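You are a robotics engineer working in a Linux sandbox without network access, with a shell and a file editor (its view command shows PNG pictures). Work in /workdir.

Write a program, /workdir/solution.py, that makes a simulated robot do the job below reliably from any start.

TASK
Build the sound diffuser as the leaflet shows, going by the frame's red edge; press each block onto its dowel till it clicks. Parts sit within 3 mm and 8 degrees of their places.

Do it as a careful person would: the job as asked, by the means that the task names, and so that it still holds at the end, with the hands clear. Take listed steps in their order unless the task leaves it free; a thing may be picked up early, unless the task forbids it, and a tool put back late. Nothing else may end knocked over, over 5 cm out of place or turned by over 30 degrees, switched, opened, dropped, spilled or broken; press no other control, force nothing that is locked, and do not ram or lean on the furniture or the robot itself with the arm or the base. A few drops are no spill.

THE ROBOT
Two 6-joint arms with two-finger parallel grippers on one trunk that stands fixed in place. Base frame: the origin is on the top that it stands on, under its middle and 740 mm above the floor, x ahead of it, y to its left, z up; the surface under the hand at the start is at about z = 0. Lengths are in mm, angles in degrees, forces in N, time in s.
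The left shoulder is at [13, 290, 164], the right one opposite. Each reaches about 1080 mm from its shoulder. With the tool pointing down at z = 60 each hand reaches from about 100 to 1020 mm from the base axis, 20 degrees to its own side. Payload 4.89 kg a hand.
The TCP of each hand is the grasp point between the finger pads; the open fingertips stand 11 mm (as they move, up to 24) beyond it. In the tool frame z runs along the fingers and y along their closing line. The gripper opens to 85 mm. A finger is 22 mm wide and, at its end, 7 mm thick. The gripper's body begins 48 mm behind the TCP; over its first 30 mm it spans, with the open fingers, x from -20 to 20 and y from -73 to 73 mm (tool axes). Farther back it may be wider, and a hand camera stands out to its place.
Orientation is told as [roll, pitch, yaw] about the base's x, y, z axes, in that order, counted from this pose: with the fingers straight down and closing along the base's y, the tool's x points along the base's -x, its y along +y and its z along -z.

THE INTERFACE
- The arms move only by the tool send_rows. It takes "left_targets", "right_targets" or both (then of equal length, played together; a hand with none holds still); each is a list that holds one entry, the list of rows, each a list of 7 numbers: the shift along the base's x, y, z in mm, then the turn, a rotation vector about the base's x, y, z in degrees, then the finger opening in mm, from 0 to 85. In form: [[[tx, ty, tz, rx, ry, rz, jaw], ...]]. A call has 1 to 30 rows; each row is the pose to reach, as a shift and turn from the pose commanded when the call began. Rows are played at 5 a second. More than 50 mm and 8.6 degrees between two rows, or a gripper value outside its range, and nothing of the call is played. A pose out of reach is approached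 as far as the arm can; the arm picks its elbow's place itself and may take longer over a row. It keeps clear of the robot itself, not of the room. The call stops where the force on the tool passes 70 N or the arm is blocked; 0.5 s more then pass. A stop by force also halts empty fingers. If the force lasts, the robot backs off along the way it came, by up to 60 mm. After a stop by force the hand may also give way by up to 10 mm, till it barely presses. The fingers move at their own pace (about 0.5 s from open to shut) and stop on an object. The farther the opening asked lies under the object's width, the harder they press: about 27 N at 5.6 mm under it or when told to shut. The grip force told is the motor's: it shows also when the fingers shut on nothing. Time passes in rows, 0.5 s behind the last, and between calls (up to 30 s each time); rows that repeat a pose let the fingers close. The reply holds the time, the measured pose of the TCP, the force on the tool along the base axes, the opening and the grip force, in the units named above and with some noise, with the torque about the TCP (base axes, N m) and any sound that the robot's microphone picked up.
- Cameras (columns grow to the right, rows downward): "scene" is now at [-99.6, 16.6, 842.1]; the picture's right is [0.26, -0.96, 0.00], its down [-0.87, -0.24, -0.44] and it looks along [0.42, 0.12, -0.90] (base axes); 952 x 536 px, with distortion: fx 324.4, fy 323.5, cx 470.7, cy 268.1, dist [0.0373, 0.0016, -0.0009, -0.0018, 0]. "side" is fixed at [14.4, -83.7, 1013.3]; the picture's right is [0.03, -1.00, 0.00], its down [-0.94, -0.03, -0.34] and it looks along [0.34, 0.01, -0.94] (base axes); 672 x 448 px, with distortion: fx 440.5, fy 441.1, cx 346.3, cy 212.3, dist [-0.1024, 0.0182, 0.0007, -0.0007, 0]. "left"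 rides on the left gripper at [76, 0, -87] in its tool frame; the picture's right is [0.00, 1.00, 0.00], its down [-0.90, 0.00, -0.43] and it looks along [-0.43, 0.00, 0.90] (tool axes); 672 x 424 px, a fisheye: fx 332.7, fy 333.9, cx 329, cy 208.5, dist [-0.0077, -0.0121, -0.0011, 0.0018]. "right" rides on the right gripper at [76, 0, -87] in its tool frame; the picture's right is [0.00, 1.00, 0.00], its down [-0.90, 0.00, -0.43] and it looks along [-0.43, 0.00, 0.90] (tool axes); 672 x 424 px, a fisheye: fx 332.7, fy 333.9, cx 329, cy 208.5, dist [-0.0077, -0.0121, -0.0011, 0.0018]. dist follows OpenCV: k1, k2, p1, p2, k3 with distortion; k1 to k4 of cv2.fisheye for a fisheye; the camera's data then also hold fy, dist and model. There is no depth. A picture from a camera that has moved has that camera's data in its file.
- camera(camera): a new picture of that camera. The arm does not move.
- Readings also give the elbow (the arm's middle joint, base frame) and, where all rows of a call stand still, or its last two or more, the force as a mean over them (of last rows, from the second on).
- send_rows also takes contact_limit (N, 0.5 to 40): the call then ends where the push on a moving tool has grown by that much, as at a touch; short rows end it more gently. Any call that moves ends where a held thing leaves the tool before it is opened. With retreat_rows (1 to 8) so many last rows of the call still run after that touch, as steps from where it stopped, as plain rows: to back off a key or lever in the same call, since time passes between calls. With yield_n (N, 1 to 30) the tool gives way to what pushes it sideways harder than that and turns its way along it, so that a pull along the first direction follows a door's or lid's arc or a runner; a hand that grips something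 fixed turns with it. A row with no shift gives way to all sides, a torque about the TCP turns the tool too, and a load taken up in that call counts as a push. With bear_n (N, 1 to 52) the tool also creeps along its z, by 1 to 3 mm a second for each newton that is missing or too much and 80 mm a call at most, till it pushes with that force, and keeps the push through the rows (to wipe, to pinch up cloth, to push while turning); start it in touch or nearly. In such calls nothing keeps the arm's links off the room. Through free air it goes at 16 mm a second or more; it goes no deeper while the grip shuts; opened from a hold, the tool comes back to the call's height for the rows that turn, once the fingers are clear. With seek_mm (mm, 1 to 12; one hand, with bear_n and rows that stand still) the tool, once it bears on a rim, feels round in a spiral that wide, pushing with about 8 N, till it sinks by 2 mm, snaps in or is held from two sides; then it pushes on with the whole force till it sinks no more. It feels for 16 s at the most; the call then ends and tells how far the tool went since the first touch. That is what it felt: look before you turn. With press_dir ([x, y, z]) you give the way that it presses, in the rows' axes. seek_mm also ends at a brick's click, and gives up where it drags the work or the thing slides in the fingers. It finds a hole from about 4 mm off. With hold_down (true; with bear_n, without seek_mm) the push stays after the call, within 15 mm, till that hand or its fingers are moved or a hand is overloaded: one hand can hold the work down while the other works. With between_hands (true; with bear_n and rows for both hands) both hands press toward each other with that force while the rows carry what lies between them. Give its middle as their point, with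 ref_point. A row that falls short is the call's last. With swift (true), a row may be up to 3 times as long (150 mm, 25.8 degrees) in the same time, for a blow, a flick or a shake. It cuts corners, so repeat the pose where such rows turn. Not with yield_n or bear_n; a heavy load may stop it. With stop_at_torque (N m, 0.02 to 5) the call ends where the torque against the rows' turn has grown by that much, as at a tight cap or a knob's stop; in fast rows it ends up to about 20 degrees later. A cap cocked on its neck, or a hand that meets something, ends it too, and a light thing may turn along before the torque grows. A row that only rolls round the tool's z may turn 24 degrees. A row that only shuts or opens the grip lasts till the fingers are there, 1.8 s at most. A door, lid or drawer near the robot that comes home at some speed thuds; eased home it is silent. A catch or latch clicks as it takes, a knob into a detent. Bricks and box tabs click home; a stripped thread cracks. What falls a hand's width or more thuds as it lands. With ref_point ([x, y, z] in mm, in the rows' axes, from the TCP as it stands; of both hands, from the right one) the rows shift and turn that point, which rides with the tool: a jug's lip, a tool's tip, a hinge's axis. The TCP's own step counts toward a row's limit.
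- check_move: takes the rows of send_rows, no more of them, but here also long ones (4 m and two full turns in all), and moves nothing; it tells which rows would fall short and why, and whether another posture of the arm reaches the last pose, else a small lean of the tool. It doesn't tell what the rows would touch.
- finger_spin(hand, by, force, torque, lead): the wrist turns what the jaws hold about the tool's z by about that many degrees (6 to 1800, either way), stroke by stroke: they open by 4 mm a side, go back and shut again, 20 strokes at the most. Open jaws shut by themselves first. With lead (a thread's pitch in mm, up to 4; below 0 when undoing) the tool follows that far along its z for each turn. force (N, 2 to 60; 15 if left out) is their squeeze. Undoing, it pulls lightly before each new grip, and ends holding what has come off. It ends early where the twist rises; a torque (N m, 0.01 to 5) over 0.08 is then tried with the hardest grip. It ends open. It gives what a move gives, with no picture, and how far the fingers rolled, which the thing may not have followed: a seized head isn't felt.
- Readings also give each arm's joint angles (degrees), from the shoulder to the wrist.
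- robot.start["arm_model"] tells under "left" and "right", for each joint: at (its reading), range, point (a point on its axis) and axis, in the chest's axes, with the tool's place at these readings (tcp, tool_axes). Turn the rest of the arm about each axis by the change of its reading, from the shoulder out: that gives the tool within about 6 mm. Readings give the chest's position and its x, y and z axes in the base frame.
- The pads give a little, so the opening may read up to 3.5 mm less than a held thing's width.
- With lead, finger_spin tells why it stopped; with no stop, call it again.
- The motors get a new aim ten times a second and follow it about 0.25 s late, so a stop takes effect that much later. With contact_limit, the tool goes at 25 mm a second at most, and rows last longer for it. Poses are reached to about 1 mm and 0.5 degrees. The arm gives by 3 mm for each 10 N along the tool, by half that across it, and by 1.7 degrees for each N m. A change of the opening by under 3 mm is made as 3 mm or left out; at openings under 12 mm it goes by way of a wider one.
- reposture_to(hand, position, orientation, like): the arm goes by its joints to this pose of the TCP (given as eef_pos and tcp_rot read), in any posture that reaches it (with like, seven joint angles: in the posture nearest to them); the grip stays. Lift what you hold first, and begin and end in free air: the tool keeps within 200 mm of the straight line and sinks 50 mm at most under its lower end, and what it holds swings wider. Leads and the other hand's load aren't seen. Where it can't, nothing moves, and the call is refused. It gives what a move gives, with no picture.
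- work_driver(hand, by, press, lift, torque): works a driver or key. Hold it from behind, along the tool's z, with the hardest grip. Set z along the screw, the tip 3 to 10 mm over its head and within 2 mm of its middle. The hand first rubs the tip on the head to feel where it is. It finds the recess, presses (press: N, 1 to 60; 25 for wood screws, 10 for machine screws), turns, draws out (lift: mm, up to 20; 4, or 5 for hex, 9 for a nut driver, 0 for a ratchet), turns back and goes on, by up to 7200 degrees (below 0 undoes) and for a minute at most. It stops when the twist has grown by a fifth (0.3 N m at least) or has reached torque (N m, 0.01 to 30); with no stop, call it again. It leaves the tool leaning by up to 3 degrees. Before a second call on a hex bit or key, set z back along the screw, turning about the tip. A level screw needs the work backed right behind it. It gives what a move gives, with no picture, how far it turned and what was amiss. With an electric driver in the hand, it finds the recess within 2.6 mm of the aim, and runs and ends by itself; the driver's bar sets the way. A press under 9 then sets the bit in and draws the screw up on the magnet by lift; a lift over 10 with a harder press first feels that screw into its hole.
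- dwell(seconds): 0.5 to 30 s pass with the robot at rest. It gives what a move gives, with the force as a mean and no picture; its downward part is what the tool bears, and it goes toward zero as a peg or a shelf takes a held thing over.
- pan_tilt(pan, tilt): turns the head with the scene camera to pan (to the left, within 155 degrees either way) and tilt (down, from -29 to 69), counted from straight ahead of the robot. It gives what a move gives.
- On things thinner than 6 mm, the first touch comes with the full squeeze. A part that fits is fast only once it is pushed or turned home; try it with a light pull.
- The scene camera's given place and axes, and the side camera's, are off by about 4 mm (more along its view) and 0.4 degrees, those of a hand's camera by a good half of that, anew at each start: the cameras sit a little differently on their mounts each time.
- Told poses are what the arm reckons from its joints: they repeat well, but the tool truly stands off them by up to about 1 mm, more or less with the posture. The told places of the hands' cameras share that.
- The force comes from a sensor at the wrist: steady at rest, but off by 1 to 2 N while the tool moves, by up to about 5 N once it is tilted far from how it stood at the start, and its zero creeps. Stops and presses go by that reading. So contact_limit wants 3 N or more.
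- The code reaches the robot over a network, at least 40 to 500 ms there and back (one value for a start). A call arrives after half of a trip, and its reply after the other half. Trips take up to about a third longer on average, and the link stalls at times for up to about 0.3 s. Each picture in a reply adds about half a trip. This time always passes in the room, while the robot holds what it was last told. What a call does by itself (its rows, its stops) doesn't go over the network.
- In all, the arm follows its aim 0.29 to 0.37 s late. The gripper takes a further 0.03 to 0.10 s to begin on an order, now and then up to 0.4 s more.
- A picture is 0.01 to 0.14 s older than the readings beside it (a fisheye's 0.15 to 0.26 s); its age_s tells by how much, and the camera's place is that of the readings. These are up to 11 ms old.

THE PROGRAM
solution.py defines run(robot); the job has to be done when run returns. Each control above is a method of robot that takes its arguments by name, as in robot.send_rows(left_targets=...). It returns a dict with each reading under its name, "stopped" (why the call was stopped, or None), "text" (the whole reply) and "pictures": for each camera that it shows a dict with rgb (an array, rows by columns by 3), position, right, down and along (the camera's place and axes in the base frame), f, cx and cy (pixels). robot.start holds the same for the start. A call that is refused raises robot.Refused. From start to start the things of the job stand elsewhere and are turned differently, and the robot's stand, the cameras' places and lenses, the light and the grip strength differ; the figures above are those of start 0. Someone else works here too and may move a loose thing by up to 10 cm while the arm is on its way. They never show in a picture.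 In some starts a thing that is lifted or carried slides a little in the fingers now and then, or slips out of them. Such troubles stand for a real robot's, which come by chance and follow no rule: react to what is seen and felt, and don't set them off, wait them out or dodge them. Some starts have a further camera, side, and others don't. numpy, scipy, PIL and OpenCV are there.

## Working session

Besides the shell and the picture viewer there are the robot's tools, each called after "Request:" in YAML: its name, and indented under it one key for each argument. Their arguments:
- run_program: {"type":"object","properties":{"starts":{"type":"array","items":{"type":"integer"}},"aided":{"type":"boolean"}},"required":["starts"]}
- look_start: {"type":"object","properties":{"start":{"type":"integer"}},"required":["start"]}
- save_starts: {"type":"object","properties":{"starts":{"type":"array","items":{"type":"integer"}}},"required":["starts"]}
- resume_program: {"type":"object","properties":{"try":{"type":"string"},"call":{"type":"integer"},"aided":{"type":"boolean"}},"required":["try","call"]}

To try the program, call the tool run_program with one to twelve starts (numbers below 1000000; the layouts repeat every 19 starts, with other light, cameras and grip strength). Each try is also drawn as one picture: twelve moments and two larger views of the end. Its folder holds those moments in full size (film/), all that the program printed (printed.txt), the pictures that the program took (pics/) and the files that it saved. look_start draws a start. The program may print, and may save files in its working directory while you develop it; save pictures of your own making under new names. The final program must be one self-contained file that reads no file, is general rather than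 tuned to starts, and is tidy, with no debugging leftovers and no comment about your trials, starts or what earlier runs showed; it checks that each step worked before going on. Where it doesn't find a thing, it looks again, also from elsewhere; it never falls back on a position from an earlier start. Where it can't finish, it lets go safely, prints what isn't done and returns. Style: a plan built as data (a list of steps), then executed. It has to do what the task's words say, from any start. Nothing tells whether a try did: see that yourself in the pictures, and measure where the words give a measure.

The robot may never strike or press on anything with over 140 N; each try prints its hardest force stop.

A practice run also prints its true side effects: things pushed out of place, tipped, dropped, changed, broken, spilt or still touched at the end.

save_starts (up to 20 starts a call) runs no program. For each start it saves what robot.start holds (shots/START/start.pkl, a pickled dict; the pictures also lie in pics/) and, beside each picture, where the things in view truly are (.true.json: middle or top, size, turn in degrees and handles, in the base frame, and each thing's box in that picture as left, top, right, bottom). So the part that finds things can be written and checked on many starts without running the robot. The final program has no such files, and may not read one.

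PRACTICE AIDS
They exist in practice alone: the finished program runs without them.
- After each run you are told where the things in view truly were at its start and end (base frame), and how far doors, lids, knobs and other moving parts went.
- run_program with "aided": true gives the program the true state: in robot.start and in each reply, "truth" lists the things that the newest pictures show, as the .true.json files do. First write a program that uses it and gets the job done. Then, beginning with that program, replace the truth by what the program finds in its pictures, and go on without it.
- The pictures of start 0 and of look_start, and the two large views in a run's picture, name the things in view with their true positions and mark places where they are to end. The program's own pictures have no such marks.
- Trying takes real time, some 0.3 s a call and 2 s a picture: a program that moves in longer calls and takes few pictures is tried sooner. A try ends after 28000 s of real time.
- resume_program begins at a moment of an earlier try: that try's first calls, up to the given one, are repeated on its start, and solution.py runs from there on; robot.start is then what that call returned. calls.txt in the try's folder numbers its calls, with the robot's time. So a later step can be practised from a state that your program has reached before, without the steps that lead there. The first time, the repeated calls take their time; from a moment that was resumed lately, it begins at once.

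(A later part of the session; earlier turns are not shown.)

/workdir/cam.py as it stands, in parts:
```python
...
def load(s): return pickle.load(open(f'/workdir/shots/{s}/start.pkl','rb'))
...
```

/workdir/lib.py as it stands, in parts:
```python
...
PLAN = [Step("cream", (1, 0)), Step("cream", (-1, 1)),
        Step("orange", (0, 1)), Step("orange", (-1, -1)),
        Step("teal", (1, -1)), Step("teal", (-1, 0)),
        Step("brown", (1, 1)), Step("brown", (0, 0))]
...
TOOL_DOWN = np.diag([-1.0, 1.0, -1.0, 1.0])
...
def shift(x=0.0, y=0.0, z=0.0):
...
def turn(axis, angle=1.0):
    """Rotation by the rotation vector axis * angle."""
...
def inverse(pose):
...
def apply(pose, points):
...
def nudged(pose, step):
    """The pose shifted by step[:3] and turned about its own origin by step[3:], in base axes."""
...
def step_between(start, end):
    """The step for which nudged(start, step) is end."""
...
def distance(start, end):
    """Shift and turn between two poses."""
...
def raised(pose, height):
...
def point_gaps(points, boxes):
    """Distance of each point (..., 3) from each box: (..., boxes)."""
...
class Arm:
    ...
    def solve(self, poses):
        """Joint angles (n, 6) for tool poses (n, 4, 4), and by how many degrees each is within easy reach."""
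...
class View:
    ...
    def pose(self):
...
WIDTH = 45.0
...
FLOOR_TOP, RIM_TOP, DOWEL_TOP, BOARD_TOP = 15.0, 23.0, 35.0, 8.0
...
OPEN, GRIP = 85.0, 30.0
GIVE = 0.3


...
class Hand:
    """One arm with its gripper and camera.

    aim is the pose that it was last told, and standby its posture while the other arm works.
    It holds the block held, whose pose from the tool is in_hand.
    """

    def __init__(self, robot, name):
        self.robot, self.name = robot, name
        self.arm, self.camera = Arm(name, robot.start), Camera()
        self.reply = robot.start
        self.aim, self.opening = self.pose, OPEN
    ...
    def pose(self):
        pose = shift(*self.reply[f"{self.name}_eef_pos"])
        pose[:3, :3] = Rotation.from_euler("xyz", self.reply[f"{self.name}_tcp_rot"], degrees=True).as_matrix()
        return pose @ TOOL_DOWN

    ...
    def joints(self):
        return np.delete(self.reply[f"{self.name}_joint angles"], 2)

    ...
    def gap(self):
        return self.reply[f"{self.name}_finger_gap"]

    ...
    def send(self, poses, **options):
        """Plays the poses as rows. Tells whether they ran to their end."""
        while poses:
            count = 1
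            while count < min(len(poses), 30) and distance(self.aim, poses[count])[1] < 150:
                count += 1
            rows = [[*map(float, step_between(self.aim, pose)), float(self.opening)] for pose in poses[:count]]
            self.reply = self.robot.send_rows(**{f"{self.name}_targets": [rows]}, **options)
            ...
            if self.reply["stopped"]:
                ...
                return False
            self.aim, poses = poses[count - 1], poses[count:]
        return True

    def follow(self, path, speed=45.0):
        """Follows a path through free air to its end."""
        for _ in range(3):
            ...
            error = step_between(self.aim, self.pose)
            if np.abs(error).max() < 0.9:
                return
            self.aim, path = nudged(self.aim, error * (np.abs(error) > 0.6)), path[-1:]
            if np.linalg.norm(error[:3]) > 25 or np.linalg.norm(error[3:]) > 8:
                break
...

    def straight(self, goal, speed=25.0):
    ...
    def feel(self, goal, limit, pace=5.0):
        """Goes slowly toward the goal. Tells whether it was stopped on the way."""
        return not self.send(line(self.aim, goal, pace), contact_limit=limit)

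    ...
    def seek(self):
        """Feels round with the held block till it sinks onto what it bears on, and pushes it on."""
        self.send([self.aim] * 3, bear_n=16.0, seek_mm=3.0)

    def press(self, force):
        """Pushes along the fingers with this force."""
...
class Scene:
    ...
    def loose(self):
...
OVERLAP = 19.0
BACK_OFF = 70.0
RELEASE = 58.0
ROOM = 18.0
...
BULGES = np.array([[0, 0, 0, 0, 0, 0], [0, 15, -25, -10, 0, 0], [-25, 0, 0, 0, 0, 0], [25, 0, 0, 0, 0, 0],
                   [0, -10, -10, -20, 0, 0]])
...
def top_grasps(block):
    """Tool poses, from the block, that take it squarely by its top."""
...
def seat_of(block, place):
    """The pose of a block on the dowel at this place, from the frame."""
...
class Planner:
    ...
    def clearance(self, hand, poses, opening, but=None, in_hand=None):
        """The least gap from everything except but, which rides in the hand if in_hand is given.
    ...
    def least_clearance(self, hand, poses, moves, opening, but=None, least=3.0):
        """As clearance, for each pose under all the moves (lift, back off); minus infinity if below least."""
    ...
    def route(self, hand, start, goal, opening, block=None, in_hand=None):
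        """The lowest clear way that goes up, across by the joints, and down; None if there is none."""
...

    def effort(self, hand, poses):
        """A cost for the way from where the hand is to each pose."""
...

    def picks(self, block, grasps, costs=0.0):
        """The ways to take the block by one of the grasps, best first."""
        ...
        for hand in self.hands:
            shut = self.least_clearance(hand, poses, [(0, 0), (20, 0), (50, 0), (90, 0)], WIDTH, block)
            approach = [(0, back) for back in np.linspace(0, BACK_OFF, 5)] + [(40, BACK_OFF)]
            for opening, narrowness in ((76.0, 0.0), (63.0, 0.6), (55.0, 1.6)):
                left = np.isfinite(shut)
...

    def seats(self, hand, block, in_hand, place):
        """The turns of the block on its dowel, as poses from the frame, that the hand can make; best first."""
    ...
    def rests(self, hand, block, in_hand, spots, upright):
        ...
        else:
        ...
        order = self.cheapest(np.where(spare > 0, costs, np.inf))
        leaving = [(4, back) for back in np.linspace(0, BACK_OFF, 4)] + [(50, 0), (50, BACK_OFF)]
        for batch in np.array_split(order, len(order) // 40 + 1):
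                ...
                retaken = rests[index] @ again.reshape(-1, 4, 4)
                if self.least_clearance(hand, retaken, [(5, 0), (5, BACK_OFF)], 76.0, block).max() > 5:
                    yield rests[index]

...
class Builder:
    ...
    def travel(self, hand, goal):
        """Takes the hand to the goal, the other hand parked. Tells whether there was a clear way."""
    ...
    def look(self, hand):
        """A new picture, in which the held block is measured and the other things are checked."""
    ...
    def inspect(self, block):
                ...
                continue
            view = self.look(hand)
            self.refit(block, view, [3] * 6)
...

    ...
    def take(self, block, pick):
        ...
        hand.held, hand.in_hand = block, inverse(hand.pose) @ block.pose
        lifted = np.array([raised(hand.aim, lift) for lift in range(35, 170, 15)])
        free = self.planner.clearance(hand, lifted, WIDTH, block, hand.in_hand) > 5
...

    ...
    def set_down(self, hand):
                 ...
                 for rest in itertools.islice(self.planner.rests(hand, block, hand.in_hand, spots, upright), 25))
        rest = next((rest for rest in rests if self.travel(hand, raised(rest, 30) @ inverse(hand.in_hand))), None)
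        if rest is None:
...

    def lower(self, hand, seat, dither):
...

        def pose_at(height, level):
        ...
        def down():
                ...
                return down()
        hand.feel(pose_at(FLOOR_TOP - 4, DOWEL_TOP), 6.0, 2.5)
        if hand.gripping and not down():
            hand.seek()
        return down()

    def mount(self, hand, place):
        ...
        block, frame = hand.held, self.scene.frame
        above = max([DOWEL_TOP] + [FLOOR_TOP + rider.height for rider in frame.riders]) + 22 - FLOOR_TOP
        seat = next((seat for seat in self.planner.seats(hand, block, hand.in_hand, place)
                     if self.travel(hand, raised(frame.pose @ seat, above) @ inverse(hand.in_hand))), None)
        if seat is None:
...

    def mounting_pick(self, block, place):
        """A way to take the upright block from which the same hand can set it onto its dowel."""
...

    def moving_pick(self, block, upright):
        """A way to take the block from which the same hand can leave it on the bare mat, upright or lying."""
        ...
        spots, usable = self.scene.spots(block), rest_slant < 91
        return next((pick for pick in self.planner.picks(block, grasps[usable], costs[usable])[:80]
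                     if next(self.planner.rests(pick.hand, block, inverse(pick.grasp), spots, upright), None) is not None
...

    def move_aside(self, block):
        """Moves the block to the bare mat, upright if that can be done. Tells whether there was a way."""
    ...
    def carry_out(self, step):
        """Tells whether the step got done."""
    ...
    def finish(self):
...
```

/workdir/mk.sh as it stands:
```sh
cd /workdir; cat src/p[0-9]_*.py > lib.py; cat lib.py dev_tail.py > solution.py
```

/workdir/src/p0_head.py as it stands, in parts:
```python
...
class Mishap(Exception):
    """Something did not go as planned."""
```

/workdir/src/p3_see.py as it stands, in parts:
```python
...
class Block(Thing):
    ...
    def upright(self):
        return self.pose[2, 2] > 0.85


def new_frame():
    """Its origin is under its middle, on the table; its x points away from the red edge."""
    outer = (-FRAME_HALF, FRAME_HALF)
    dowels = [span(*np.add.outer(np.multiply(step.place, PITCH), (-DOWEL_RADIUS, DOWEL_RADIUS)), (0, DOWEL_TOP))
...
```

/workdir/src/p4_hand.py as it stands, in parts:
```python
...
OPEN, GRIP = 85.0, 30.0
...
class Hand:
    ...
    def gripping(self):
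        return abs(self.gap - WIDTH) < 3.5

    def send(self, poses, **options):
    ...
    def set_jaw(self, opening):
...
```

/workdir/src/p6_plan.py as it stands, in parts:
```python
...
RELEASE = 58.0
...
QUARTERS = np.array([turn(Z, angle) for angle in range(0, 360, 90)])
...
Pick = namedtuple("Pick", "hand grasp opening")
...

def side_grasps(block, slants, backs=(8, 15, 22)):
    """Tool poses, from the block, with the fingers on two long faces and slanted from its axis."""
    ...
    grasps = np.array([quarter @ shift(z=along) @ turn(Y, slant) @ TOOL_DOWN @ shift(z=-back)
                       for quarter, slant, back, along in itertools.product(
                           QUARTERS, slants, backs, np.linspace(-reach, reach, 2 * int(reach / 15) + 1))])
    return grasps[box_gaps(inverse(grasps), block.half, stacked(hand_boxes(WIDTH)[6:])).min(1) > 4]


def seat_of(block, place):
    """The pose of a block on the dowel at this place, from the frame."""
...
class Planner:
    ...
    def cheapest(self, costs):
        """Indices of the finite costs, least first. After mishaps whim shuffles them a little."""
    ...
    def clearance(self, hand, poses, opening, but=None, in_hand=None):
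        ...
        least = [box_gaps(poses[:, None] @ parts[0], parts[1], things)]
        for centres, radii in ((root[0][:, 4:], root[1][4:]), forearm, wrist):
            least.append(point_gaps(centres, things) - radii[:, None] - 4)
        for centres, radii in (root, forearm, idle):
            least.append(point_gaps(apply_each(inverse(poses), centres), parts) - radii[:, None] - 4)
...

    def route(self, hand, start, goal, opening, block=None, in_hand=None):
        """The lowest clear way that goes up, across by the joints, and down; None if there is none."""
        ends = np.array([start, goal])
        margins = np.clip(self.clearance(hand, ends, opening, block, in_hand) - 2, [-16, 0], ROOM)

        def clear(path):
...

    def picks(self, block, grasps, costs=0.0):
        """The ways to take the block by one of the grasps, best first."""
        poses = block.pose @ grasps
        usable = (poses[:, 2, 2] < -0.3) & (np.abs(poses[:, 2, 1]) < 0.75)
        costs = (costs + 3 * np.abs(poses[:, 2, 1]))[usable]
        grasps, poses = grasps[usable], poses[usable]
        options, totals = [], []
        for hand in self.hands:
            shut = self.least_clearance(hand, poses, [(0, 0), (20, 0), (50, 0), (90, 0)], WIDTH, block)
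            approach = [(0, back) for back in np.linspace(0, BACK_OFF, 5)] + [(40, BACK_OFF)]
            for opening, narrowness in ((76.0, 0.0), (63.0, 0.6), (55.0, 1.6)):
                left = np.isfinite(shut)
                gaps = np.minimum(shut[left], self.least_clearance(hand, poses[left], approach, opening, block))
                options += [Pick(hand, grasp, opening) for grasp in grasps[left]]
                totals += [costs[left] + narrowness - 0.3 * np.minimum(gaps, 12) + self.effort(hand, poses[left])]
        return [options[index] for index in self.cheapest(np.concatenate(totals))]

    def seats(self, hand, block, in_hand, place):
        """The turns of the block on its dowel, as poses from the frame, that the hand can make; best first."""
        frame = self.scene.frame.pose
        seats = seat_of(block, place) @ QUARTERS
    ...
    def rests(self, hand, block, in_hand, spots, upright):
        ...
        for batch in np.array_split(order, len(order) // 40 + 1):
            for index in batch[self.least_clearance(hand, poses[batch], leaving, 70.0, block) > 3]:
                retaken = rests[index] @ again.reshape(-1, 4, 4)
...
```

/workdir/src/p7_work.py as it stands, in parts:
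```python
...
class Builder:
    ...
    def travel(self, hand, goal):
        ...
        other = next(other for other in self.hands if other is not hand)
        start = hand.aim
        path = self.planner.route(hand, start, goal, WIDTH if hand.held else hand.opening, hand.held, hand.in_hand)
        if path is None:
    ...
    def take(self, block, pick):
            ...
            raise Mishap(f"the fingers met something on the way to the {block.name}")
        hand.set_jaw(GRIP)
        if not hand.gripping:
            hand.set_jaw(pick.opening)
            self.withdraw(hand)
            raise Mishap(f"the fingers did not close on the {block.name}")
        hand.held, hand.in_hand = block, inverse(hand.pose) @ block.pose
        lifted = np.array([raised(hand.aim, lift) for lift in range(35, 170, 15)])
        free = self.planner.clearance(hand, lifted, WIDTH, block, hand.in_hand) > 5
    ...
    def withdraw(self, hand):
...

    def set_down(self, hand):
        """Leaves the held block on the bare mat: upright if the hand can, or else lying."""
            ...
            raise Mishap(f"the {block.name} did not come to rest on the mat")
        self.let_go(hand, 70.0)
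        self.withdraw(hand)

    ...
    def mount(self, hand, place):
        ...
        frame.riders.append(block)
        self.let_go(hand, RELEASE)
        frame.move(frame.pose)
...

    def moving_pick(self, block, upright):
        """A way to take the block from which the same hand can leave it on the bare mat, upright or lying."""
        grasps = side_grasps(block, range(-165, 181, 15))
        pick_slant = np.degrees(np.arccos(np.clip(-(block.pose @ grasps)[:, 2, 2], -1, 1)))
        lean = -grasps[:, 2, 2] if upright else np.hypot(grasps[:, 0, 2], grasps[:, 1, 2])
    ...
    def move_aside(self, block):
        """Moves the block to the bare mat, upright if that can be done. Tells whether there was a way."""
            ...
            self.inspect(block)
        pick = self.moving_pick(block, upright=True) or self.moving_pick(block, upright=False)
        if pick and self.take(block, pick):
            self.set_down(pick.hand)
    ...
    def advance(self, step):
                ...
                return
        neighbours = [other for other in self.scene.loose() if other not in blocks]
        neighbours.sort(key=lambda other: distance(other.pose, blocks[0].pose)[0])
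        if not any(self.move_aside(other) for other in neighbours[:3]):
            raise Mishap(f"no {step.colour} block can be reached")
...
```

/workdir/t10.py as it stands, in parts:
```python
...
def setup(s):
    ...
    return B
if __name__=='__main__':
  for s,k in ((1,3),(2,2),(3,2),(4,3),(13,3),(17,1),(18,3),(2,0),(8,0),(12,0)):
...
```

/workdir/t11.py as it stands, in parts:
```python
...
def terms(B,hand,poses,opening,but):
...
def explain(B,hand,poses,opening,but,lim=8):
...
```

```bash
cd /workdir && cat > ed.py <<'E'
def sub(f,a,b,n=1):
    f='src/'+f if f[0]=='p' and f[1].isdigit() else f
    s=open(f).read(); assert s.count(a)>=1,(f,a); assert n==0 or s.count(a)==n,(f,a,s.count(a)); open(f,'w').write(s.replace(a,b))
def swap(f,start,nxt,new):
    f='src/'+f; s=open(f).read(); i=s.index(start); j=s.index(nxt,i+5) if nxt else len(s); open(f,'w').write(s[:i]+new+s[j:])
E
python - <<'E'
from ed import *
sub('p4_hand.py',"GIVE = 0.3\n","GIVE = 0.36\n")
sub('p4_hand.py','''            self.aim, poses = poses[count - 1], poses[count:]
        return True
''','''            self.aim, poses = poses[count - 1], poses[count:]
        if "bear_n" not in options:
            self.aim = nudged(self.aim, np.clip(step_between(self.aim, self.pose), -1, 1) * [0.4, 0.4, 0.4, 0, 0, 0])
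        return True
''')
sub('p4_hand.py','''            if np.abs(error).max() < 0.9:
                return
            self.aim, path = nudged(self.aim, error * (np.abs(error) > 0.6)), path[-1:]
''','''            if np.abs(error).max() < 0.8:
                return
            self.aim, path = nudged(self.aim, error * (np.abs(error) > 0.55)), path[-1:]
''')
sub('p4_hand.py','''        self.send([self.aim] * 3, bear_n=16.0, seek_mm=3.0)
''','''        self.send([self.aim] * 3, bear_n=16.0, seek_mm=3.0)
        self.aim = self.pose
''')
sub('p4_hand.py',"aim is the pose that it was last told,","aim is the pose that it was last told, trimmed to what it reads,")
sub('p7_work.py','''        hand.feel(pose_at(FLOOR_TOP - 4, DOWEL_TOP), 6.0, 2.5)
        if hand.gripping and not down():
            hand.seek()
        return down()
''','''        if not hand.feel(pose_at(DOWEL_TOP - 10, DOWEL_TOP), 12.0, 1.5):
            hand.feel(pose_at(FLOOR_TOP - 4, DOWEL_TOP), 7.0, 2.0)
        if hand.gripping and not down():
            hand.seek()
        return down()
''')
sub('p6_plan.py',"[(0, 0), (20, 0), (50, 0), (90, 0)], WIDTH, block)","[(0, 0), (LIFT / 2, 0), (LIFT, 0)], WIDTH, block)")
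sub('p6_plan.py'," + [(40, BACK_OFF)]\n","\n")
sub('p6_plan.py',"BACK_OFF = 70.0\n","BACK_OFF, LIFT = 70.0, 35.0\n")
sub('p6_plan.py',"leaving = [(4, back) for back in np.linspace(0, BACK_OFF, 4)] + [(50, 0), (50, BACK_OFF)]","leaving = [(4, back) for back in np.linspace(0, BACK_OFF, 4)] + [(LIFT, 0), (50, BACK_OFF)]")
sub('p6_plan.py',"""                if self.least_clearance(hand, retaken, [(5, 0), (5, BACK_OFF)], 76.0, block).max() > 5:""",
"""                if self.least_clearance(hand, retaken, [(5, 0), (5, BACK_OFF), (60, BACK_OFF)], 76.0, block).max() > 8:""")
sub('p7_work.py',"for lift in range(35, 170, 15)])","for lift in np.arange(LIFT, 170, 15)])")
sub('p7_work.py',"self.travel(hand, raised(rest, 30) @","self.travel(hand, raised(rest, LIFT) @")
swap('p7_work.py','    def mounting_pick(','    def moving_pick','''    def workable(self, block, pick, goals):
        """Whether the hand gets to the pick, and from there with the block to one of the first few goals."""
        hand, grip = pick.hand, block.pose @ pick.grasp
        return (any(self.planner.route(hand, self.planner.lifted(hand, block, grip), goal @ pick.grasp, WIDTH,
                                       block, inverse(pick.grasp)) for goal in itertools.islice(goals, 3))
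                and self.planner.route(hand, hand.aim, grip @ shift(z=-BACK_OFF), pick.opening) is not None)

    def over(self, seat):
        """The pose in which a block waits over its seat, clear of all that is on the frame."""
        top = max([DOWEL_TOP] + [FLOOR_TOP + rider.height for rider in self.scene.frame.riders])
        return raised(self.scene.frame.pose @ seat, top + 22 - FLOOR_TOP)

    def mounting_pick(self, block, place):
        """A way to take the upright block from which the same hand can set it onto its dowel."""
        for pick in self.planner.picks(block, top_grasps(block)) if block.upright else []:
            if self.workable(block, pick, map(self.over, self.planner.seats(pick.hand, block, inverse(pick.grasp), place))):
                return pick
        return None

''')
swap('p7_work.py','        return next((pick for pick in self.planner.picks(block, grasps[usable]','    def move_aside','''        for pick in self.planner.picks(block, grasps[usable], costs[usable])[:80]:
            rests = self.planner.rests(pick.hand, block, inverse(pick.grasp), spots, upright)
            if self.workable(block, pick, (raised(rest, LIFT) for rest in rests)):
                return pick
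        return None

''')
sub('p7_work.py','''        above = max([DOWEL_TOP] + [FLOOR_TOP + rider.height for rider in frame.riders]) + 22 - FLOOR_TOP
''','')
sub('p7_work.py',"raised(frame.pose @ seat, above) @","self.over(seat) @")
swap('p7_work.py','        lifted = np.array(','        self.look(hand)','''        hand.straight(self.planner.lifted(hand, block, hand.aim), 15.0)
''')
sub('p6_plan.py','    def effort(','''    def lifted(self, hand, block, grip):
        """The pose to which the hand lifts the block that it has gripped, to get it free of its neighbours."""
        poses = np.array([raised(grip, lift) for lift in np.arange(LIFT, 170, 15)])
        return poses[(self.clearance(hand, poses, WIDTH, block, inverse(grip) @ block.pose) > 2.5).argmax()]

    def effort(''')
E
sh mk.sh; cat > dry.py <<'E'
# kinematic dry run of the planner with perfect perception
from t10 import *
import lib
def reply(h,pose,gap):
    r=dict(h.reply); n=h.name
    r[n+'_eef_pos']=pose[:3,3]; r[n+'_tcp_rot']=Rotation.from_matrix((pose@TOOL_DOWN)[:3,:3]).as_euler('xyz',degrees=True)
    r[n+'_joint angles']=np.insert(h.arm.solve([pose])[0][0],2,0); r[n+'_finger_gap']=gap; h.reply=r; h.aim=pose
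def send(h,poses,**o):
    reply(h,poses[-1],45 if h.opening==GRIP else h.opening)
    if 'bear_n' in o: h.clicked=True
    if o.get('contact_limit')==4.0: reply(h,raised(poses[-1],8),45); return False
    if 'contact_limit' in o and h.opening==0: return False
    return True
Hand.send=send
def dry(s,seed=0,prep=None,verbose=False):
    B=setup(s); sc=B.scene; rng=np.random.default_rng(seed); B.calibrated=True; out=[]
    for h in B.hands: reply(h,h.parking,85)
    for b in sc.blocks:
        if not b.upright and rng.random()<.5: b.pose=b.pose@turn(X,180)
        b.bore_known=True
    if prep: prep(B,rng)
    B.look=lambda h: setattr(h.held,'pose',h.pose@h.in_hand) if h.held else None
    B.refit=lambda *a: None; lib.read_bore=lib.choose_axis=lambda *a: None
    def survey(): sc.certain=True; out.append('!')
    B.survey=survey
    lg=B.let_go
    def let_go(h,o):
        b=h.held; lg(h,o)
        out.append(b.colour[0].upper()+h.name[0] if b.seat is not None else b.colour[0]+h.name[0]+('^' if b.upright else '_')+('%s'%b.pose[:2,3].round() if verbose else ''))
    B.let_go=let_go; t=time.process_time()
    ok=all(B.carry_out(st) for st in PLAN); B.finish()
    return ok,' '.join(out),round(time.process_time()-t),B
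if __name__=='__main__':
    lib.MOVES_PER_STEP=9
    for s in map(int,sys.argv[1:]): print(s,*dry(s)[:3],flush=True)
E
cat all4.sh; time sh all4.sh dry.py 2>&1 | uniq -c | cut -c1-200
```

```text
(OMP_NUM_THREADS=1 python3 $1 0 1 2 3 4 5 6 7 8 9 > v/o1 2>&1 & OMP_NUM_THREADS=1 python3 $1 10 11 12 13 14 15 16 17 18 > v/o2 2>&1; wait); cat v/o1 v/o2
      1 0 True Cr Cr or^ Or or_ or^ Ol Tl tl^ Tl Bl bl^ Bl 22
      1 1 True Cr Cr ol^ Or tr^ ol_ ol^ Ol Tl tl^ Tl bl^ Bl br^ Bl 29
      1 2 True Cr cr^ Cr or^ Ol tl^ ol^ Ol Tl tr^ Tl bl^ Bl bl^ Bl 19
      1 3 True Cl Cl or_ or^ Ol ol^ Or Tr Tr bl^ Bl br^ Br 15
      1 4 False cr^ Cr Cr ol^ Ol tl^ bl^ bl^ bl^ bl^ bl^ bl^ bl^ bl^ 23
      1 5 True Cr Cr or_ or^ Ol or^ Or Tr tr^ Tr Br br^ Bl 26
      1 /workdir/lib.py:748: UserWarning: Gimbal lock detected. Setting third angle to zero since it is not possible to uniquely determine all angles.
      1   if not self.send(paced(self.aim, path, speed) + path[-1:]):
      1 /workdir/lib.py:763: UserWarning: Gimbal lock detected. Setting third angle to zero since it is not possible to uniquely determine all angles.
      1   return not self.send(line(self.aim, goal, pace), contact_limit=limit)
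      1 /workdir/lib.py:782: UserWarning: Gimbal lock detected. Setting third angle to zero since it is not possible to uniquely determine all angles.
      1   self.send([self.aim] * 2)
      1 6 True Cr Cr ol^ Ol ol^ Ol Tl tl^ Tl bl^ Bl bl^ Bl 15
      1 7 True Cr Cl or^ Or or^ Or Tr tr^ Tr br^ Br br^ Br 13
      1 8 True Cl cl^ Cl ol_ ol^ Ol ol^ Ol Tl tr^ Tr br^ Br br^ Bl 34
      1 9 False Cr cl^ Cl ol_ ol^ Ol ol_ ol_ ol^ ol^ ol^ ol^ ol^ ol^ ol^ 184
      1 10 True Cr Cr or_ or^ Or ol_ ol^ Ol Tl tl^ Tl bl^ Bl bl^ Bl 55
      1 11 True Cr Cl ol^ Ol ol^ Ol Tl tr^ Tr br^ Br br^ Br 14
      1 /workdir/lib.py:748: UserWarning: Gimbal lock detected. Setting third angle to zero since it is not possible to uniquely determine all angles.
      1   if not self.send(paced(self.aim, path, speed) + path[-1:]):
      1 /workdir/lib.py:763: UserWarning: Gimbal lock detected. Setting third angle to zero since it is not possible to uniquely determine all angles.
      1   return not self.send(line(self.aim, goal, pace), contact_limit=limit)
      1 /workdir/lib.py:782: UserWarning: Gimbal lock detected. Setting third angle to zero since it is not possible to uniquely determine all angles.
      1   self.send([self.aim] * 2)
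      1 12 True Cr Cr or^ Or or_ or^ Or Tr tr^ Tl bl^ Bl bl^ Bl 19
      1 13 True Cr Cr or^ Or or_ or^ Or Tr tr^ Tl bl^ Bl bl^ Bl 16
      1 14 True Cr Cr or_ or^ Or or_ or^ Or Tr tr^ Tr br^ Br br^ Bl 26
      1 The orange block for (-1, -1): the left hand has no clear way back.
      1 15 True Cr Cr ol^ Ol ol^ ! Or Tr tr^ Tr br^ Br br^ Br 14
      1 16 True cl^ Cl Cl ol^ Ol ol_ ol^ Ol Tl tl^ Tl br^ Bl bl^ Bl 15
      1 17 True Cr tr^ cr^ Cr ol^ Ol ol^ Ol Tl tl^ Tl Bl bl^ Br 19
      1 18 True Cl Cr or^ Or ol_ ol^ Ol Tl tl^ Tl bl^ Bl bl^ Bl 16
real	6m20.578s
user	9m33.680s
sys	0m1.458s
```

```bash
cd /workdir && cat > t14.py <<'E'
from dry import *
from t11 import explain
lib.MOVES_PER_STEP=4
ok,o,t,B=dry(9,verbose=True); print(o,t); sc=B.scene
b=[b for b in sc.loose() if b.colour=='orange'][0]; print(b.pose[:3,3],sc.frame.pose[:3,3],sc.frame.pose[:3,0],[(x.name,x.pose[:3,3].round()) for x in sc.loose()])
P=B.planner.picks(b,top_grasps(b))
for p in P[:4]:
    S=B.planner.seats(p.hand,b,inverse(p.grasp),(-1,-1)); print(p.hand.name,p.opening,len(S),B.workable(b,p,map(B.over,S)))
for h in B.hands:
    poses=sc.frame.pose@seat_of(b,(-1,-1))@top_grasps(b)
    explain(B,h,poses,58,b); explain(B,h,raised(poses,140),58,b)
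E
python t14.py
```

```text
Cr cl^[ 215. -265.] Cl ol_[ 250. -265.] ol^[530. 400.] Ol ol_[285. 470.] ol_[285. 505.] ol^[285. 540.] ol^[285. 540.] 65
[285. 540.  34.] [269.42  91.67  -0.01] [-0.12  0.99  0.  ] [('orange block', array([285., 540.,  34.])), ('teal block', array([ 289., -102.,   30.])), ('teal block', array([257., 269.,  56.])), ('brown block', array([358., 369.,  31.])), ('brown block', array([ 354., -201.,   29.]))]
left 76.0 4 False
left 76.0 4 False
left 76.0 4 False
left 76.0 4 False
    right [321.  52.  86.] [ 0.  0. -1.] [ 47.  16. 113. 129.  90. -50.] {}
    right [321.  52.  86.] [ 0.  0. -1.] [  47.   16.  113.  129.   90. -140.] {}
    right [321.  52.  86.] [ 0.  0. -1.] [ 47.  16. 113. 129.  90. 130.] {}
    right [321.  52.  86.] [ 0.  0. -1.] [ 47.  16. 113. 129.  90.  40.] {}
    right [321.  52. 226.] [ 0.  0. -1.] [ 47.   6. 101. 108.  90. -50.] {}
    right [321.  52. 226.] [ 0.  0. -1.] [  47.    6.  101.  108.   90. -140.] {}
    right [321.  52. 226.] [ 0.  0. -1.] [ 47.   6. 101. 108.  90. 130.] {}
    right [321.  52. 226.] [ 0.  0. -1.] [ 47.   6. 101. 108.  90.  40.] {}
    left [321.  52.  86.] [ 0.  0. -1.] [ 37.   5. 126. 131.  90. 135.] {}
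    left [321.  52.  86.] [ 0.  0. -1.] [  37.    5.  126.  131.   90. -135.] {}
    left [321.  52.  86.] [ 0.  0. -1.] [ 37.   5. 126. 131.  90. -45.] {}
    left [321.  52.  86.] [ 0.  0. -1.] [ 37.   5. 126. 131.  90.  45.] {}
    left [321.  52. 226.] [ 0.  0. -1.] [ 37.  -6. 113. 108.  90. 135.] {}
    left [321.  52. 226.] [ 0.  0. -1.] [  37.   -6.  113.  108.   90. -135.] {}
    left [321.  52. 226.] [ 0.  0. -1.] [ 37.  -6. 113. 108.  90. -45.] {}
    left [321.  52. 226.] [ 0.  0. -1.] [ 37.  -6. 113. 108.  90.  45.] {}
```

```bash
cd /workdir && cat > t14.py <<'E'
from t11 import *
B=setup(9); h=B.hands[1]; b=B.scene.blocks[3]; b.pose=shift(285,540,34); g=top_grasps(b)[0]
for lv in (120,200,300):
  J=h.arm.solve([shift(285,540,lv)@TOOL_DOWN,shift(321,52,max(lv,190))@TOOL_DOWN])[0]; print(J.round())
  t=np.linspace(0,1,21)[:,None]
  for bu in BULGES[:2]:
    P=h.arm.poses(J[0]+t*(J[1]-J[0])+np.sin(np.pi*t)*bu); T,_=terms(B,h,P,45,b)
    print(lv,bu,{n:v.round().astype(int).tolist() for n,v in T.items() if v.min()<18})
for s in range(19):
    st=cam.load(s); print(s,np.round(st['pictures']['scene']['position']),st['chest position'],st['arm_model']['left']['point'][0])
E
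python t14.py | cut -c1-330
```

```text
[[-60. -35. 148. 112.  90. -60.]
 [ 37.  -4. 117. 113.  90.  37.]]
120 [0 0 0 0 0 0] {'root-thing': [16, 14, 15, 18, 24, 31, 40, 44, 46, 49, 53, 59, 65, 73, 81, 84, 84, 84, 84, 84, 84]}
120 [  0  15 -25 -10   0   0] {'root-thing': [16, 14, 15, 18, 24, 31, 40, 44, 46, 49, 53, 59, 65, 73, 81, 84, 84, 84, 84, 84, 84]}
[[-60. -40. 137.  97.  90. -60.]
 [ 37.  -5. 116. 112.  90.  37.]]
200 [0 0 0 0 0 0] {'root-thing': [16, 14, 15, 18, 24, 31, 40, 44, 46, 49, 53, 59, 65, 73, 81, 84, 84, 84, 84, 84, 84], 'fore-post': [15, 18, 27, 40, 53, 67, 81, 95, 109, 123, 137, 150, 162, 173, 183, 191, 199, 205, 210, 214, 217]}
200 [  0  15 -25 -10   0   0] {'root-thing': [16, 14, 15, 18, 24, 31, 40, 44, 46, 49, 53, 59, 65, 73, 81, 84, 84, 84, 84, 84, 84], 'fore-post': [15, 31, 50, 71, 90, 108, 123, 136, 146, 153, 158, 162, 165, 167, 170, 174, 179, 186, 195, 205, 217]}
[[-60. -40. 122.  82.  90. -60.]
 [ 37.  -8. 104.  96.  90.  37.]]
300 [0 0 0 0 0 0] {'root-thing': [16, 14, 15, 18, 24, 31, 40, 44, 46, 49, 53, 59, 65, 73, 81, 84, 84, 84, 84, 84, 84], 'fore-post': [16, 17, 26, 38, 50, 64, 78, 92, 106, 121, 135, 148, 161, 174, 185, 196, 205, 214, 221, 227, 233]}
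300 [  0  15 -25 -10   0   0] {'root-thing': [16, 14, 15, 18, 24, 31, 40, 44, 46, 49, 53, 59, 65, 73, 81, 84, 84, 84, 84, 84, 84], 'fore-post': [16, 30, 49, 69, 87, 105, 119, 132, 142, 149, 155, 160, 164, 168, 172, 178, 185, 194, 205, 218, 233]}
0 [-100.   17.  842.] [0.2, 0.1, 163.8] [60.0, 420.0, 0.0]
1 [-91.   6. 848.] [-0.0, -0.1, 164.0] [60.0, 420.0, 0.0]
2 [-102.   14.  839.] [-0.1, -0.0, 163.9] [60.0, 420.0, 0.0]
3 [-98.  -1. 841.] [0.1, -0.0, 164.1] [60.0, 420.0, 0.0]
4 [-96.   4. 844.] [0.1, 0.0, 164.2] [60.0, 420.0, 0.0]
5 [-98.   8. 842.] [0.1, -0.1, 164.1] [60.0, 420.0, 0.0]
6 [-93.   6. 847.] [-0.0, 0.1, 163.9] [60.0, 420.0, 0.0]
7 [-97.  -6. 842.] [-0.1, -0.1, 163.9] [60.0, 420.0, 0.0]
8 [-107.   19.  837.] [0.0, -0.1, 164.0] [60.0, 420.0, 0.0]
9 [-102.   14.  840.] [0.2, 0.1, 163.9] [60.0, 420.0, 0.0]
10 [-97.   1. 842.] [-0.1, -0.1, 164.1] [60.0, 420.0, 0.0]
11 [-93.  21. 850.] [0.1, 0.1, 163.8] [60.0, 420.0, 0.0]
12 [-110.   27.  837.] [-0.1, 0.0, 163.8] [60.0, 420.0, 0.0]
13 [-99.  -5. 841.] [-0.0, -0.1, 163.9] [60.0, 420.0, 0.0]
14 [-95.   4. 844.] [0.2, 0.0, 164.0] [60.0, 420.0, 0.0]
15 [-93.   7. 847.] [-0.0, 0.1, 164.0] [60.0, 420.0, 0.0]
16 [-96.  -1. 843.] [-0.1, -0.0, 163.8] [60.0, 420.0, 0.0]
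17 [-98.  11. 842.] [0.1, -0.1, 164.0] [60.0, 420.0, 0.0]
18 [-98.  -0. 841.] [-0.1, -0.1, 164.1] [60.0, 420.0, 0.0]
```

```bash
cd /workdir && cat > t14.py <<'E'
from t10 import *
for s in range(19):
    B=setup(s); sc=B.scene; F=inverse(sc.leaflet.pose)
    o=[]
    for b in sc.blocks:
        d=min(np.hypot(b.pose[0,3]-60,b.pose[1,3]-y) for y in(420,-420)); p=apply(F,b.pose[:3,3])
        o.append('%s%s(%d,%d)%s'%(b.colour[0],'^' if b.pose[2,2]>.95 else '_' if abs(b.pose[2,2])<.1 else '/',p[0],p[1],'*%d'%d if d<190 else ''))
    print(s,'L',sc.leaflet.pose[:2,3].round(),'%.0f'%np.degrees(np.arctan2(sc.leaflet.pose[1,0],sc.leaflet.pose[0,0])),*o)
E
python t14.py
```

```text
0 L [486.  54.] 1 c^(-249,163) c^(-247,-180) o_(-248,261) o_(-96,-194) t^(-156,160) t_(-171,-247) b_(-112,241) b^(-91,-269)
1 L [477.  41.] 0 c^(-120,148) c^(-225,-140) o_(-274,-252) o_(-225,279) t_(-124,-149) t^(-203,205) b_(-107,243) b_(-76,-222)
2 L [438. 108.] -0 c^(-303,153)*174 c^(-292,-180) o_(-209,230)*188 o_(-283,-310) t_(-173,-168) t^(-164,146) b_(-84,-266) b_(-112,255)
3 L [488.  20.] 2 c^(-96,-175) c^(-261,203) o_(-281,311)*167 o_(-289,-233) t^(-164,-147) t^(-145,199) b_(-161,312) b_(-132,-277)
4 L [436. 101.] 2 c^(-252,202)*171 c^(-88,-181) o_(-237,-309) o_(-257,272)*123 t_(-199,-189) t^(-160,187) b_(-73,-299) b_(-112,251)
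5 L [487.  89.] 2 c^(-259,110) c^(-79,-224) o_(-62,142) o_(-287,-269) t^(-148,127) t_(-213,-221) b^(-107,-327) b/(-286,210)*185
6 L [469.  63.] 3 c^(-88,242) c^(-270,-235) o_(-223,-312) o_(-257,266)*173 t_(-138,-152) t^(-150,164) b_(-184,269) b_(-86,-299)
7 L [484.  53.] -1 c^(-289,-219) c^(-173,263) o_(-260,177) o_(-271,-300) t^(-162,171) t_(-156,-264) b_(-80,-275) b_(-97,237)
8 L [468.  16.] 1 c^(-281,-264) c^(-255,297)*184 o_(-84,215) o_(-64,-132) t^(-150,203) t_(-152,-191) b_(-67,-245) b_(-18,302)
9 L [444.  83.] 0 c^(-280,190)*179 c^(-306,-281) o_(-88,-172) o_(-211,256) t_(-155,-185) t^(-186,186) b_(-85,285) b_(-90,-283)
10 L [477.  27.] -1 c^(-220,-117) c^(-285,267)*182 o_(-263,-274) o_(-198,287) t_(-122,-133) t^(-174,189) b_(-91,283) b_(-90,-227)
11 L [478.  41.] 0 c^(-282,-127) c^(-174,263) o_(-271,159) o_(-56,-184) t_(-143,-236) t^(-182,187) b_(-112,167) b_(-49,-258)
12 L [479. 172.] 2 c^(-285,111) c^(-82,-350) o_(-291,-334) o_(-63,153) t_(-202,-309) t^(-142,94) b_(-98,-262) b_(-143,192)
13 L [429. 153.] 1 c^(-284,75) c^(-288,-274) o_(-56,-262) o_(-264,151)*157 t^(-168,62) t_(-125,-311) b_(-94,106) b_(-35,-381)
14 L [486.  42.] 2 c^(-284,225) c^(-263,-144) o/(-93,142) o_(-271,-301) t^(-163,196) t_(-121,-177) b_(-79,-283) b_(-52,285)
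15 L [473.  53.] -3 c^(-280,145) c^(-249,-202) o_(-88,184) o_(-239,-303) t^(-174,148) t_(-131,-175) b_(-75,-292) b_(-143,259)
16 L [475. 130.] -4 c^(-117,70) c^(-254,-256) o_(-255,-346) o_(-211,164) t_(-138,-245) t^(-188,92) b_(-59,-368) b_(-144,166)
17 L [475. -11.] -0 c^(-148,-300) c^(-176,269) o_(-282,280) o_(-262,-247) t^(-167,188) t_(-128,-209) b_(-60,-236) b^(-97,270)
18 L [476.  53.] -2 c^(-253,-314) c^(-292,161) o_(-64,-287) o_(-256,266) t^(-155,158) t_(-169,-270) b_(-77,-166) b_(-155,234)
```

```bash
cd /workdir && ls runs/00[567]_start4/pics | head -40; sed -n 1,40p cam.py
```

```text
000_left.json
000_left.png
000_right.json
000_right.png
000_scene.json
000_scene.png
000_side.json
000_side.png
006_left.json
006_left.png
009_left.json
009_left.png
011_left.json
011_left.png
014_left.json
014_left.png
016_left.json
016_left.png
019_left.json
019_left.png
021_left.json
021_left.png
027_right.json
027_right.png
029_right.json
029_right.png
032_right.json
032_right.png
034_right.json
034_right.png
037_right.json
037_right.png
039_right.json
039_right.png
042_right.json
042_right.png
047_scene.json
047_scene.png
import numpy as np,cv2,json,pickle,glob
def project(c,P):
    P=np.asarray(P,float); d=P-np.asarray(c['position'])
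    x=d@np.asarray(c['right']);y=d@np.asarray(c['down']);z=d@np.asarray(c['along'])
    k=c['dist']
    if c['model']=='fisheye':
        r=np.hypot(x,y)+1e-9; t=np.arctan2(r,z); t2=t*t
        td=t*(1+t2*(k[0]+t2*(k[1]+t2*(k[2]+t2*k[3]))))
        u,v=x/r*td,y/r*td
    else:
        a,b=x/z,y/z;r2=a*a+b*b;g=1+r2*(k[0]+r2*(k[1]+r2*k[4]))
        u=a*g+2*k[2]*a*b+k[3]*(r2+2*a*a); v=b*g+k[2]*(r2+2*b*b)+2*k[3]*a*b
    return np.stack([c['f']*u+c['cx'],c['fy']*v+c['cy']],-1)
def load(s): return pickle.load(open(f'/workdir/shots/{s}/start.pkl','rb'))
def truth(s):
    T={}
    for f in glob.glob(f'/workdir/shots/{s}/pics/*.true.json'):
        for t in json.load(open(f))['things']: T[(t['name'],tuple(t['centre']))]=t
    return list(T.values())
def loadpic(p):
    c=json.load(open(p[:-4]+'.json')); c['rgb']=cv2.imread(p)[:,:,::-1].copy()
    for k in('position','right','down','along','dist'): c[k]=np.array(c[k])
    return c
def warp(c,P):
    uv=project(c,P).astype(np.float32)
    return cv2.remap(c['rgb'],uv[...,0],uv[...,1],cv2.INTER_CUBIC)
def rays(c,uv):
    uv=np.asarray(uv,float); a=(uv[...,0]-c['cx'])/c['f']; b=(uv[...,1]-c['cy'])/c['fy']; k=c['dist']
    if c['model']=='fisheye':
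        td=np.hypot(a,b)+1e-9; t=td.copy()
        for _ in range(8):
            t2=t*t; t=td/(1+t2*(k[0]+t2*(k[1]+t2*(k[2]+t2*k[3]))))
        x,y,z=a/td*np.sin(t),b/td*np.sin(t),np.cos(t)
    else:
        x,y=a.copy(),b.copy()
        for _ in range(12):
            r2=x*x+y*y;g=1+r2*(k[0]+r2*(k[1]+r2*k[4]))
            x,y=(a-2*k[2]*x*y-k[3]*(r2+2*x*x))/g,(b-k[2]*(r2+2*y*y)-2*k[3]*x*y)/g
        z=np.ones_like(x)
    d=x[...,None]*c['right']+y[...,None]*c['down']+z[...,None]*c['along']
```

```bash
cd /workdir && python - <<'E'
from ed import *
sub('p3_see.py','''        return self.pose[2, 2] > 0.85
''','''        return self.pose[2, 2] > 0.85

    def width_in(self, in_hand):
        """Its size between the fingers when it has this pose from the tool."""
        return 2 * self.half[np.abs(in_hand[1, :3]).argmax()]
''')
sub('p4_hand.py','''        return abs(self.gap - WIDTH) < 3.5
''','''        return self.held is not None and abs(self.gap - self.held.width_in(self.in_hand)) < 3.5
''')
sub('p6_plan.py','def seat_of(','''def end_grasps(block):
    """Tool poses, from the block, with the fingers on its ends. Only a short block has any."""
    return np.array([turn(Z, angle) @ turn(X, side) @ TOOL_DOWN @ shift(z=-back)
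                     for angle, side, back in itertools.product(range(0, 360, 15), (90, -90), (8, 15))
                     if block.height < OPEN - 12]).reshape(-1, 4, 4)


def seat_of(''')
sub('p6_plan.py',"side_grasps(block, slants, backs=(8, 15, 22)):","side_grasps(block):")
sub('p6_plan.py',"""                       for quarter, slant, back, along in itertools.product(
                           QUARTERS, slants, backs, np.linspace(-reach, reach, 2 * int(reach / 15) + 1))])""",
"""                       for quarter, slant, back, along in itertools.product(
                           QUARTERS, range(-165, 181, 15), (8, 15, 22),
                           np.linspace(-reach, reach, 2 * int(reach / 15) + 1))])""")
sub('p6_plan.py','''        for centres, radii in ((root[0][:, 4:], root[1][4:]), forearm, wrist):
            least.append(point_gaps(centres, things) - radii[:, None] - 4)
''','''        for (centres, radii), steadiness in (((root[0][:, 4:], root[1][4:]), 3), (forearm, 1.5), (wrist, 1)):
            least.append(steadiness * (point_gaps(centres, things) - radii[:, None] - 4))
''')
sub('p6_plan.py','''    def route(self, hand, start, goal, opening, block=None, in_hand=None):
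        """The lowest clear way that goes up, across by the joints, and down; None if there is none."""
        ends = np.array([start, goal])
''','''    def route(self, hand, start, goal, opening, block=None, in_hand=None):
        """The lowest clear way that goes up, across by the joints, and down; None if there is none."""
        ends = np.array([start, goal])
        opening = opening if block is None else block.width_in(in_hand)
''')
sub('p6_plan.py','''        return poses[(self.clearance(hand, poses, WIDTH, block, inverse(grip) @ block.pose) > 2.5).argmax()]''',
'''        in_hand = inverse(grip) @ block.pose
        return poses[(self.clearance(hand, poses, block.width_in(in_hand), block, in_hand) > 2.5).argmax()]''')
swap('p6_plan.py','    def picks(','    def seats(','''    def picks(self, block, grasps, costs=0.0):
        """The ways to take the block by one of the grasps, which are all equally wide; best first."""
        poses = block.pose @ grasps
        usable = (poses[:, 2, 2] < -0.3) & (np.abs(poses[:, 2, 1]) < 0.75)
        if not usable.any():
            return []
        costs = (costs + 3 * np.abs(poses[:, 2, 1]))[usable]
        grasps, poses, width = grasps[usable], poses[usable], block.width_in(inverse(grasps[0]))
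        options, totals = [], []
        for hand in self.hands:
            shut = self.least_clearance(hand, poses, [(0, 0), (LIFT / 2, 0), (LIFT, 0)], width, block)
            left, approach = np.isfinite(shut), [(0, back) for back in np.linspace(0, BACK_OFF, 5)]
            for play, narrowness in ((31.0, 0.0), (18.0, 0.6), (10.0, 1.6)):
                opening = min(width + play, OPEN)
                gaps = np.minimum(shut[left], self.least_clearance(hand, poses[left], approach, opening, block))
                options += [Pick(hand, grasp, opening) for grasp in grasps[left]]
                totals += [costs[left] + narrowness - 0.3 * np.minimum(gaps, 12) + self.effort(hand, poses[left])]
        return [options[index] for index in self.cheapest(np.concatenate(totals))]

''')
sub('p6_plan.py',"leaving, 70.0, block) > 3]","leaving, OPEN, block) > 3]")
sub('p7_work.py',"        self.let_go(hand, 70.0)\n","        self.let_go(hand, 25.0)\n")
sub('p7_work.py',"self.let_go(hand, RELEASE)","self.let_go(hand, RELEASE - WIDTH)",2)
swap('p7_work.py','    def let_go(','    def set_down','''    def let_go(self, hand, play):
        """Opens the fingers till they are wider than the block by play."""
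        block, in_hand = hand.held, hand.in_hand
        block.pose = hand.pose @ in_hand
        hand.held = hand.in_hand = None
        hand.set_jaw(min(block.width_in(in_hand) + play, OPEN))

''')
sub('p7_work.py','''        hand.set_jaw(GRIP)
        if not hand.gripping:
            hand.set_jaw(pick.opening)
            self.withdraw(hand)
            raise Mishap(f"the fingers did not close on the {block.name}")
        hand.held, hand.in_hand = block, inverse(hand.pose) @ block.pose
''','''        hand.set_jaw(GRIP)
        hand.held, hand.in_hand = block, inverse(hand.pose) @ block.pose
        if not hand.gripping:
            self.let_go(hand, pick.opening - block.width_in(hand.in_hand))
            self.withdraw(hand)
            raise Mishap(f"the fingers did not close on the {block.name}")
''')
sub('p7_work.py','''        start = hand.aim
        path = self.planner.route(hand, start, goal, WIDTH if hand.held else hand.opening, hand.held, hand.in_hand)''','''        path = self.planner.route(hand, hand.aim, goal, hand.opening, hand.held, hand.in_hand)''')
sub('p7_work.py',"goal @ pick.grasp, WIDTH,","goal @ pick.grasp, GRIP,")
sub('p7_work.py','''    def moving_pick(self, block, upright):
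        """A way to take the block from which the same hand can leave it on the bare mat, upright or lying."""
        grasps = side_grasps(block, range(-165, 181, 15))
''','''    def moving_pick(self, block, grasps, upright):
        """A way to take the block from which the same hand can leave it on the bare mat, upright or lying."""
''')
sub('p7_work.py','''        pick = self.moving_pick(block, upright=True) or self.moving_pick(block, upright=False)
''','''        pick = (self.moving_pick(block, side_grasps(block), upright=True)
                or self.moving_pick(block, side_grasps(block), upright=False)
                or self.moving_pick(block, end_grasps(block), upright=False))
''')
sub('p7_work.py','''        neighbours = [other for other in self.scene.loose() if other not in blocks]
        neighbours.sort(key=lambda other: distance(other.pose, blocks[0].pose)[0])
        if not any(self.move_aside(other) for other in neighbours[:3]):''','''        neighbours = [other for other in self.scene.loose() if other not in blocks]
        neighbours.sort(key=lambda other: distance(other.pose, blocks[0].pose)[0] + 100 * other.handled)
        if not any(self.move_aside(other) for other in neighbours[:3]):''')
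sub('dry.py',"45 if h.opening==GRIP else h.opening)","(h.held.width_in(h.in_hand) if h.held else 45) if h.opening==GRIP else h.opening)")
sub('dry.py',"reply(h,raised(poses[-1],8),45)","reply(h,raised(poses[-1],8),h.gap)")
sub('dry.py',"Hand.send=send","Hand.send=send; Hand.gripping=property(lambda h: h.held is not None); import warnings; warnings.simplefilter('ignore')")
E
sh mk.sh; (OMP_NUM_THREADS=1 python dry.py 4 15 17 > v/o1 2>&1 & OMP_NUM_THREADS=1 python dry.py 9 10 12 6 >v/o2 2>&1; wait; cat v/o1 v/o2)
```

```text
4 True cr^ Cr Cr ol^ Ol tl^ ol_ ol^ Ol Tl tl^ Tl bl^ Bl bl^ Bl 13
The orange block for (-1, -1): the left hand has no clear way back.
15 True Cr Cr ol^ Ol ol^ ! Or Tr tr^ Tr br^ Br br^ Br 12
17 True Cr tr^ cr^ Cr or^ Or or^ Or Tr tr^ Tr Br br^ Br 13
9 True Cr cl^ Cl ol_ ol^ Ol ol_ ol^ Ol Tl tl^ Tl bl^ Bl bl^ Bl 11
10 True Cr Cr or_ or^ Or ol_ ol^ Ol Tl tl^ Tl bl^ Bl bl^ Bl 37
12 True Cr Cr or^ Ol ol_ ol^ Ol Tl tl^ Tl bl^ Bl bl^ Bl 14
6 True Cr Cr ol^ Ol ol^ Ol Tl tl^ Tl bl^ Br br^ Bl 9
```

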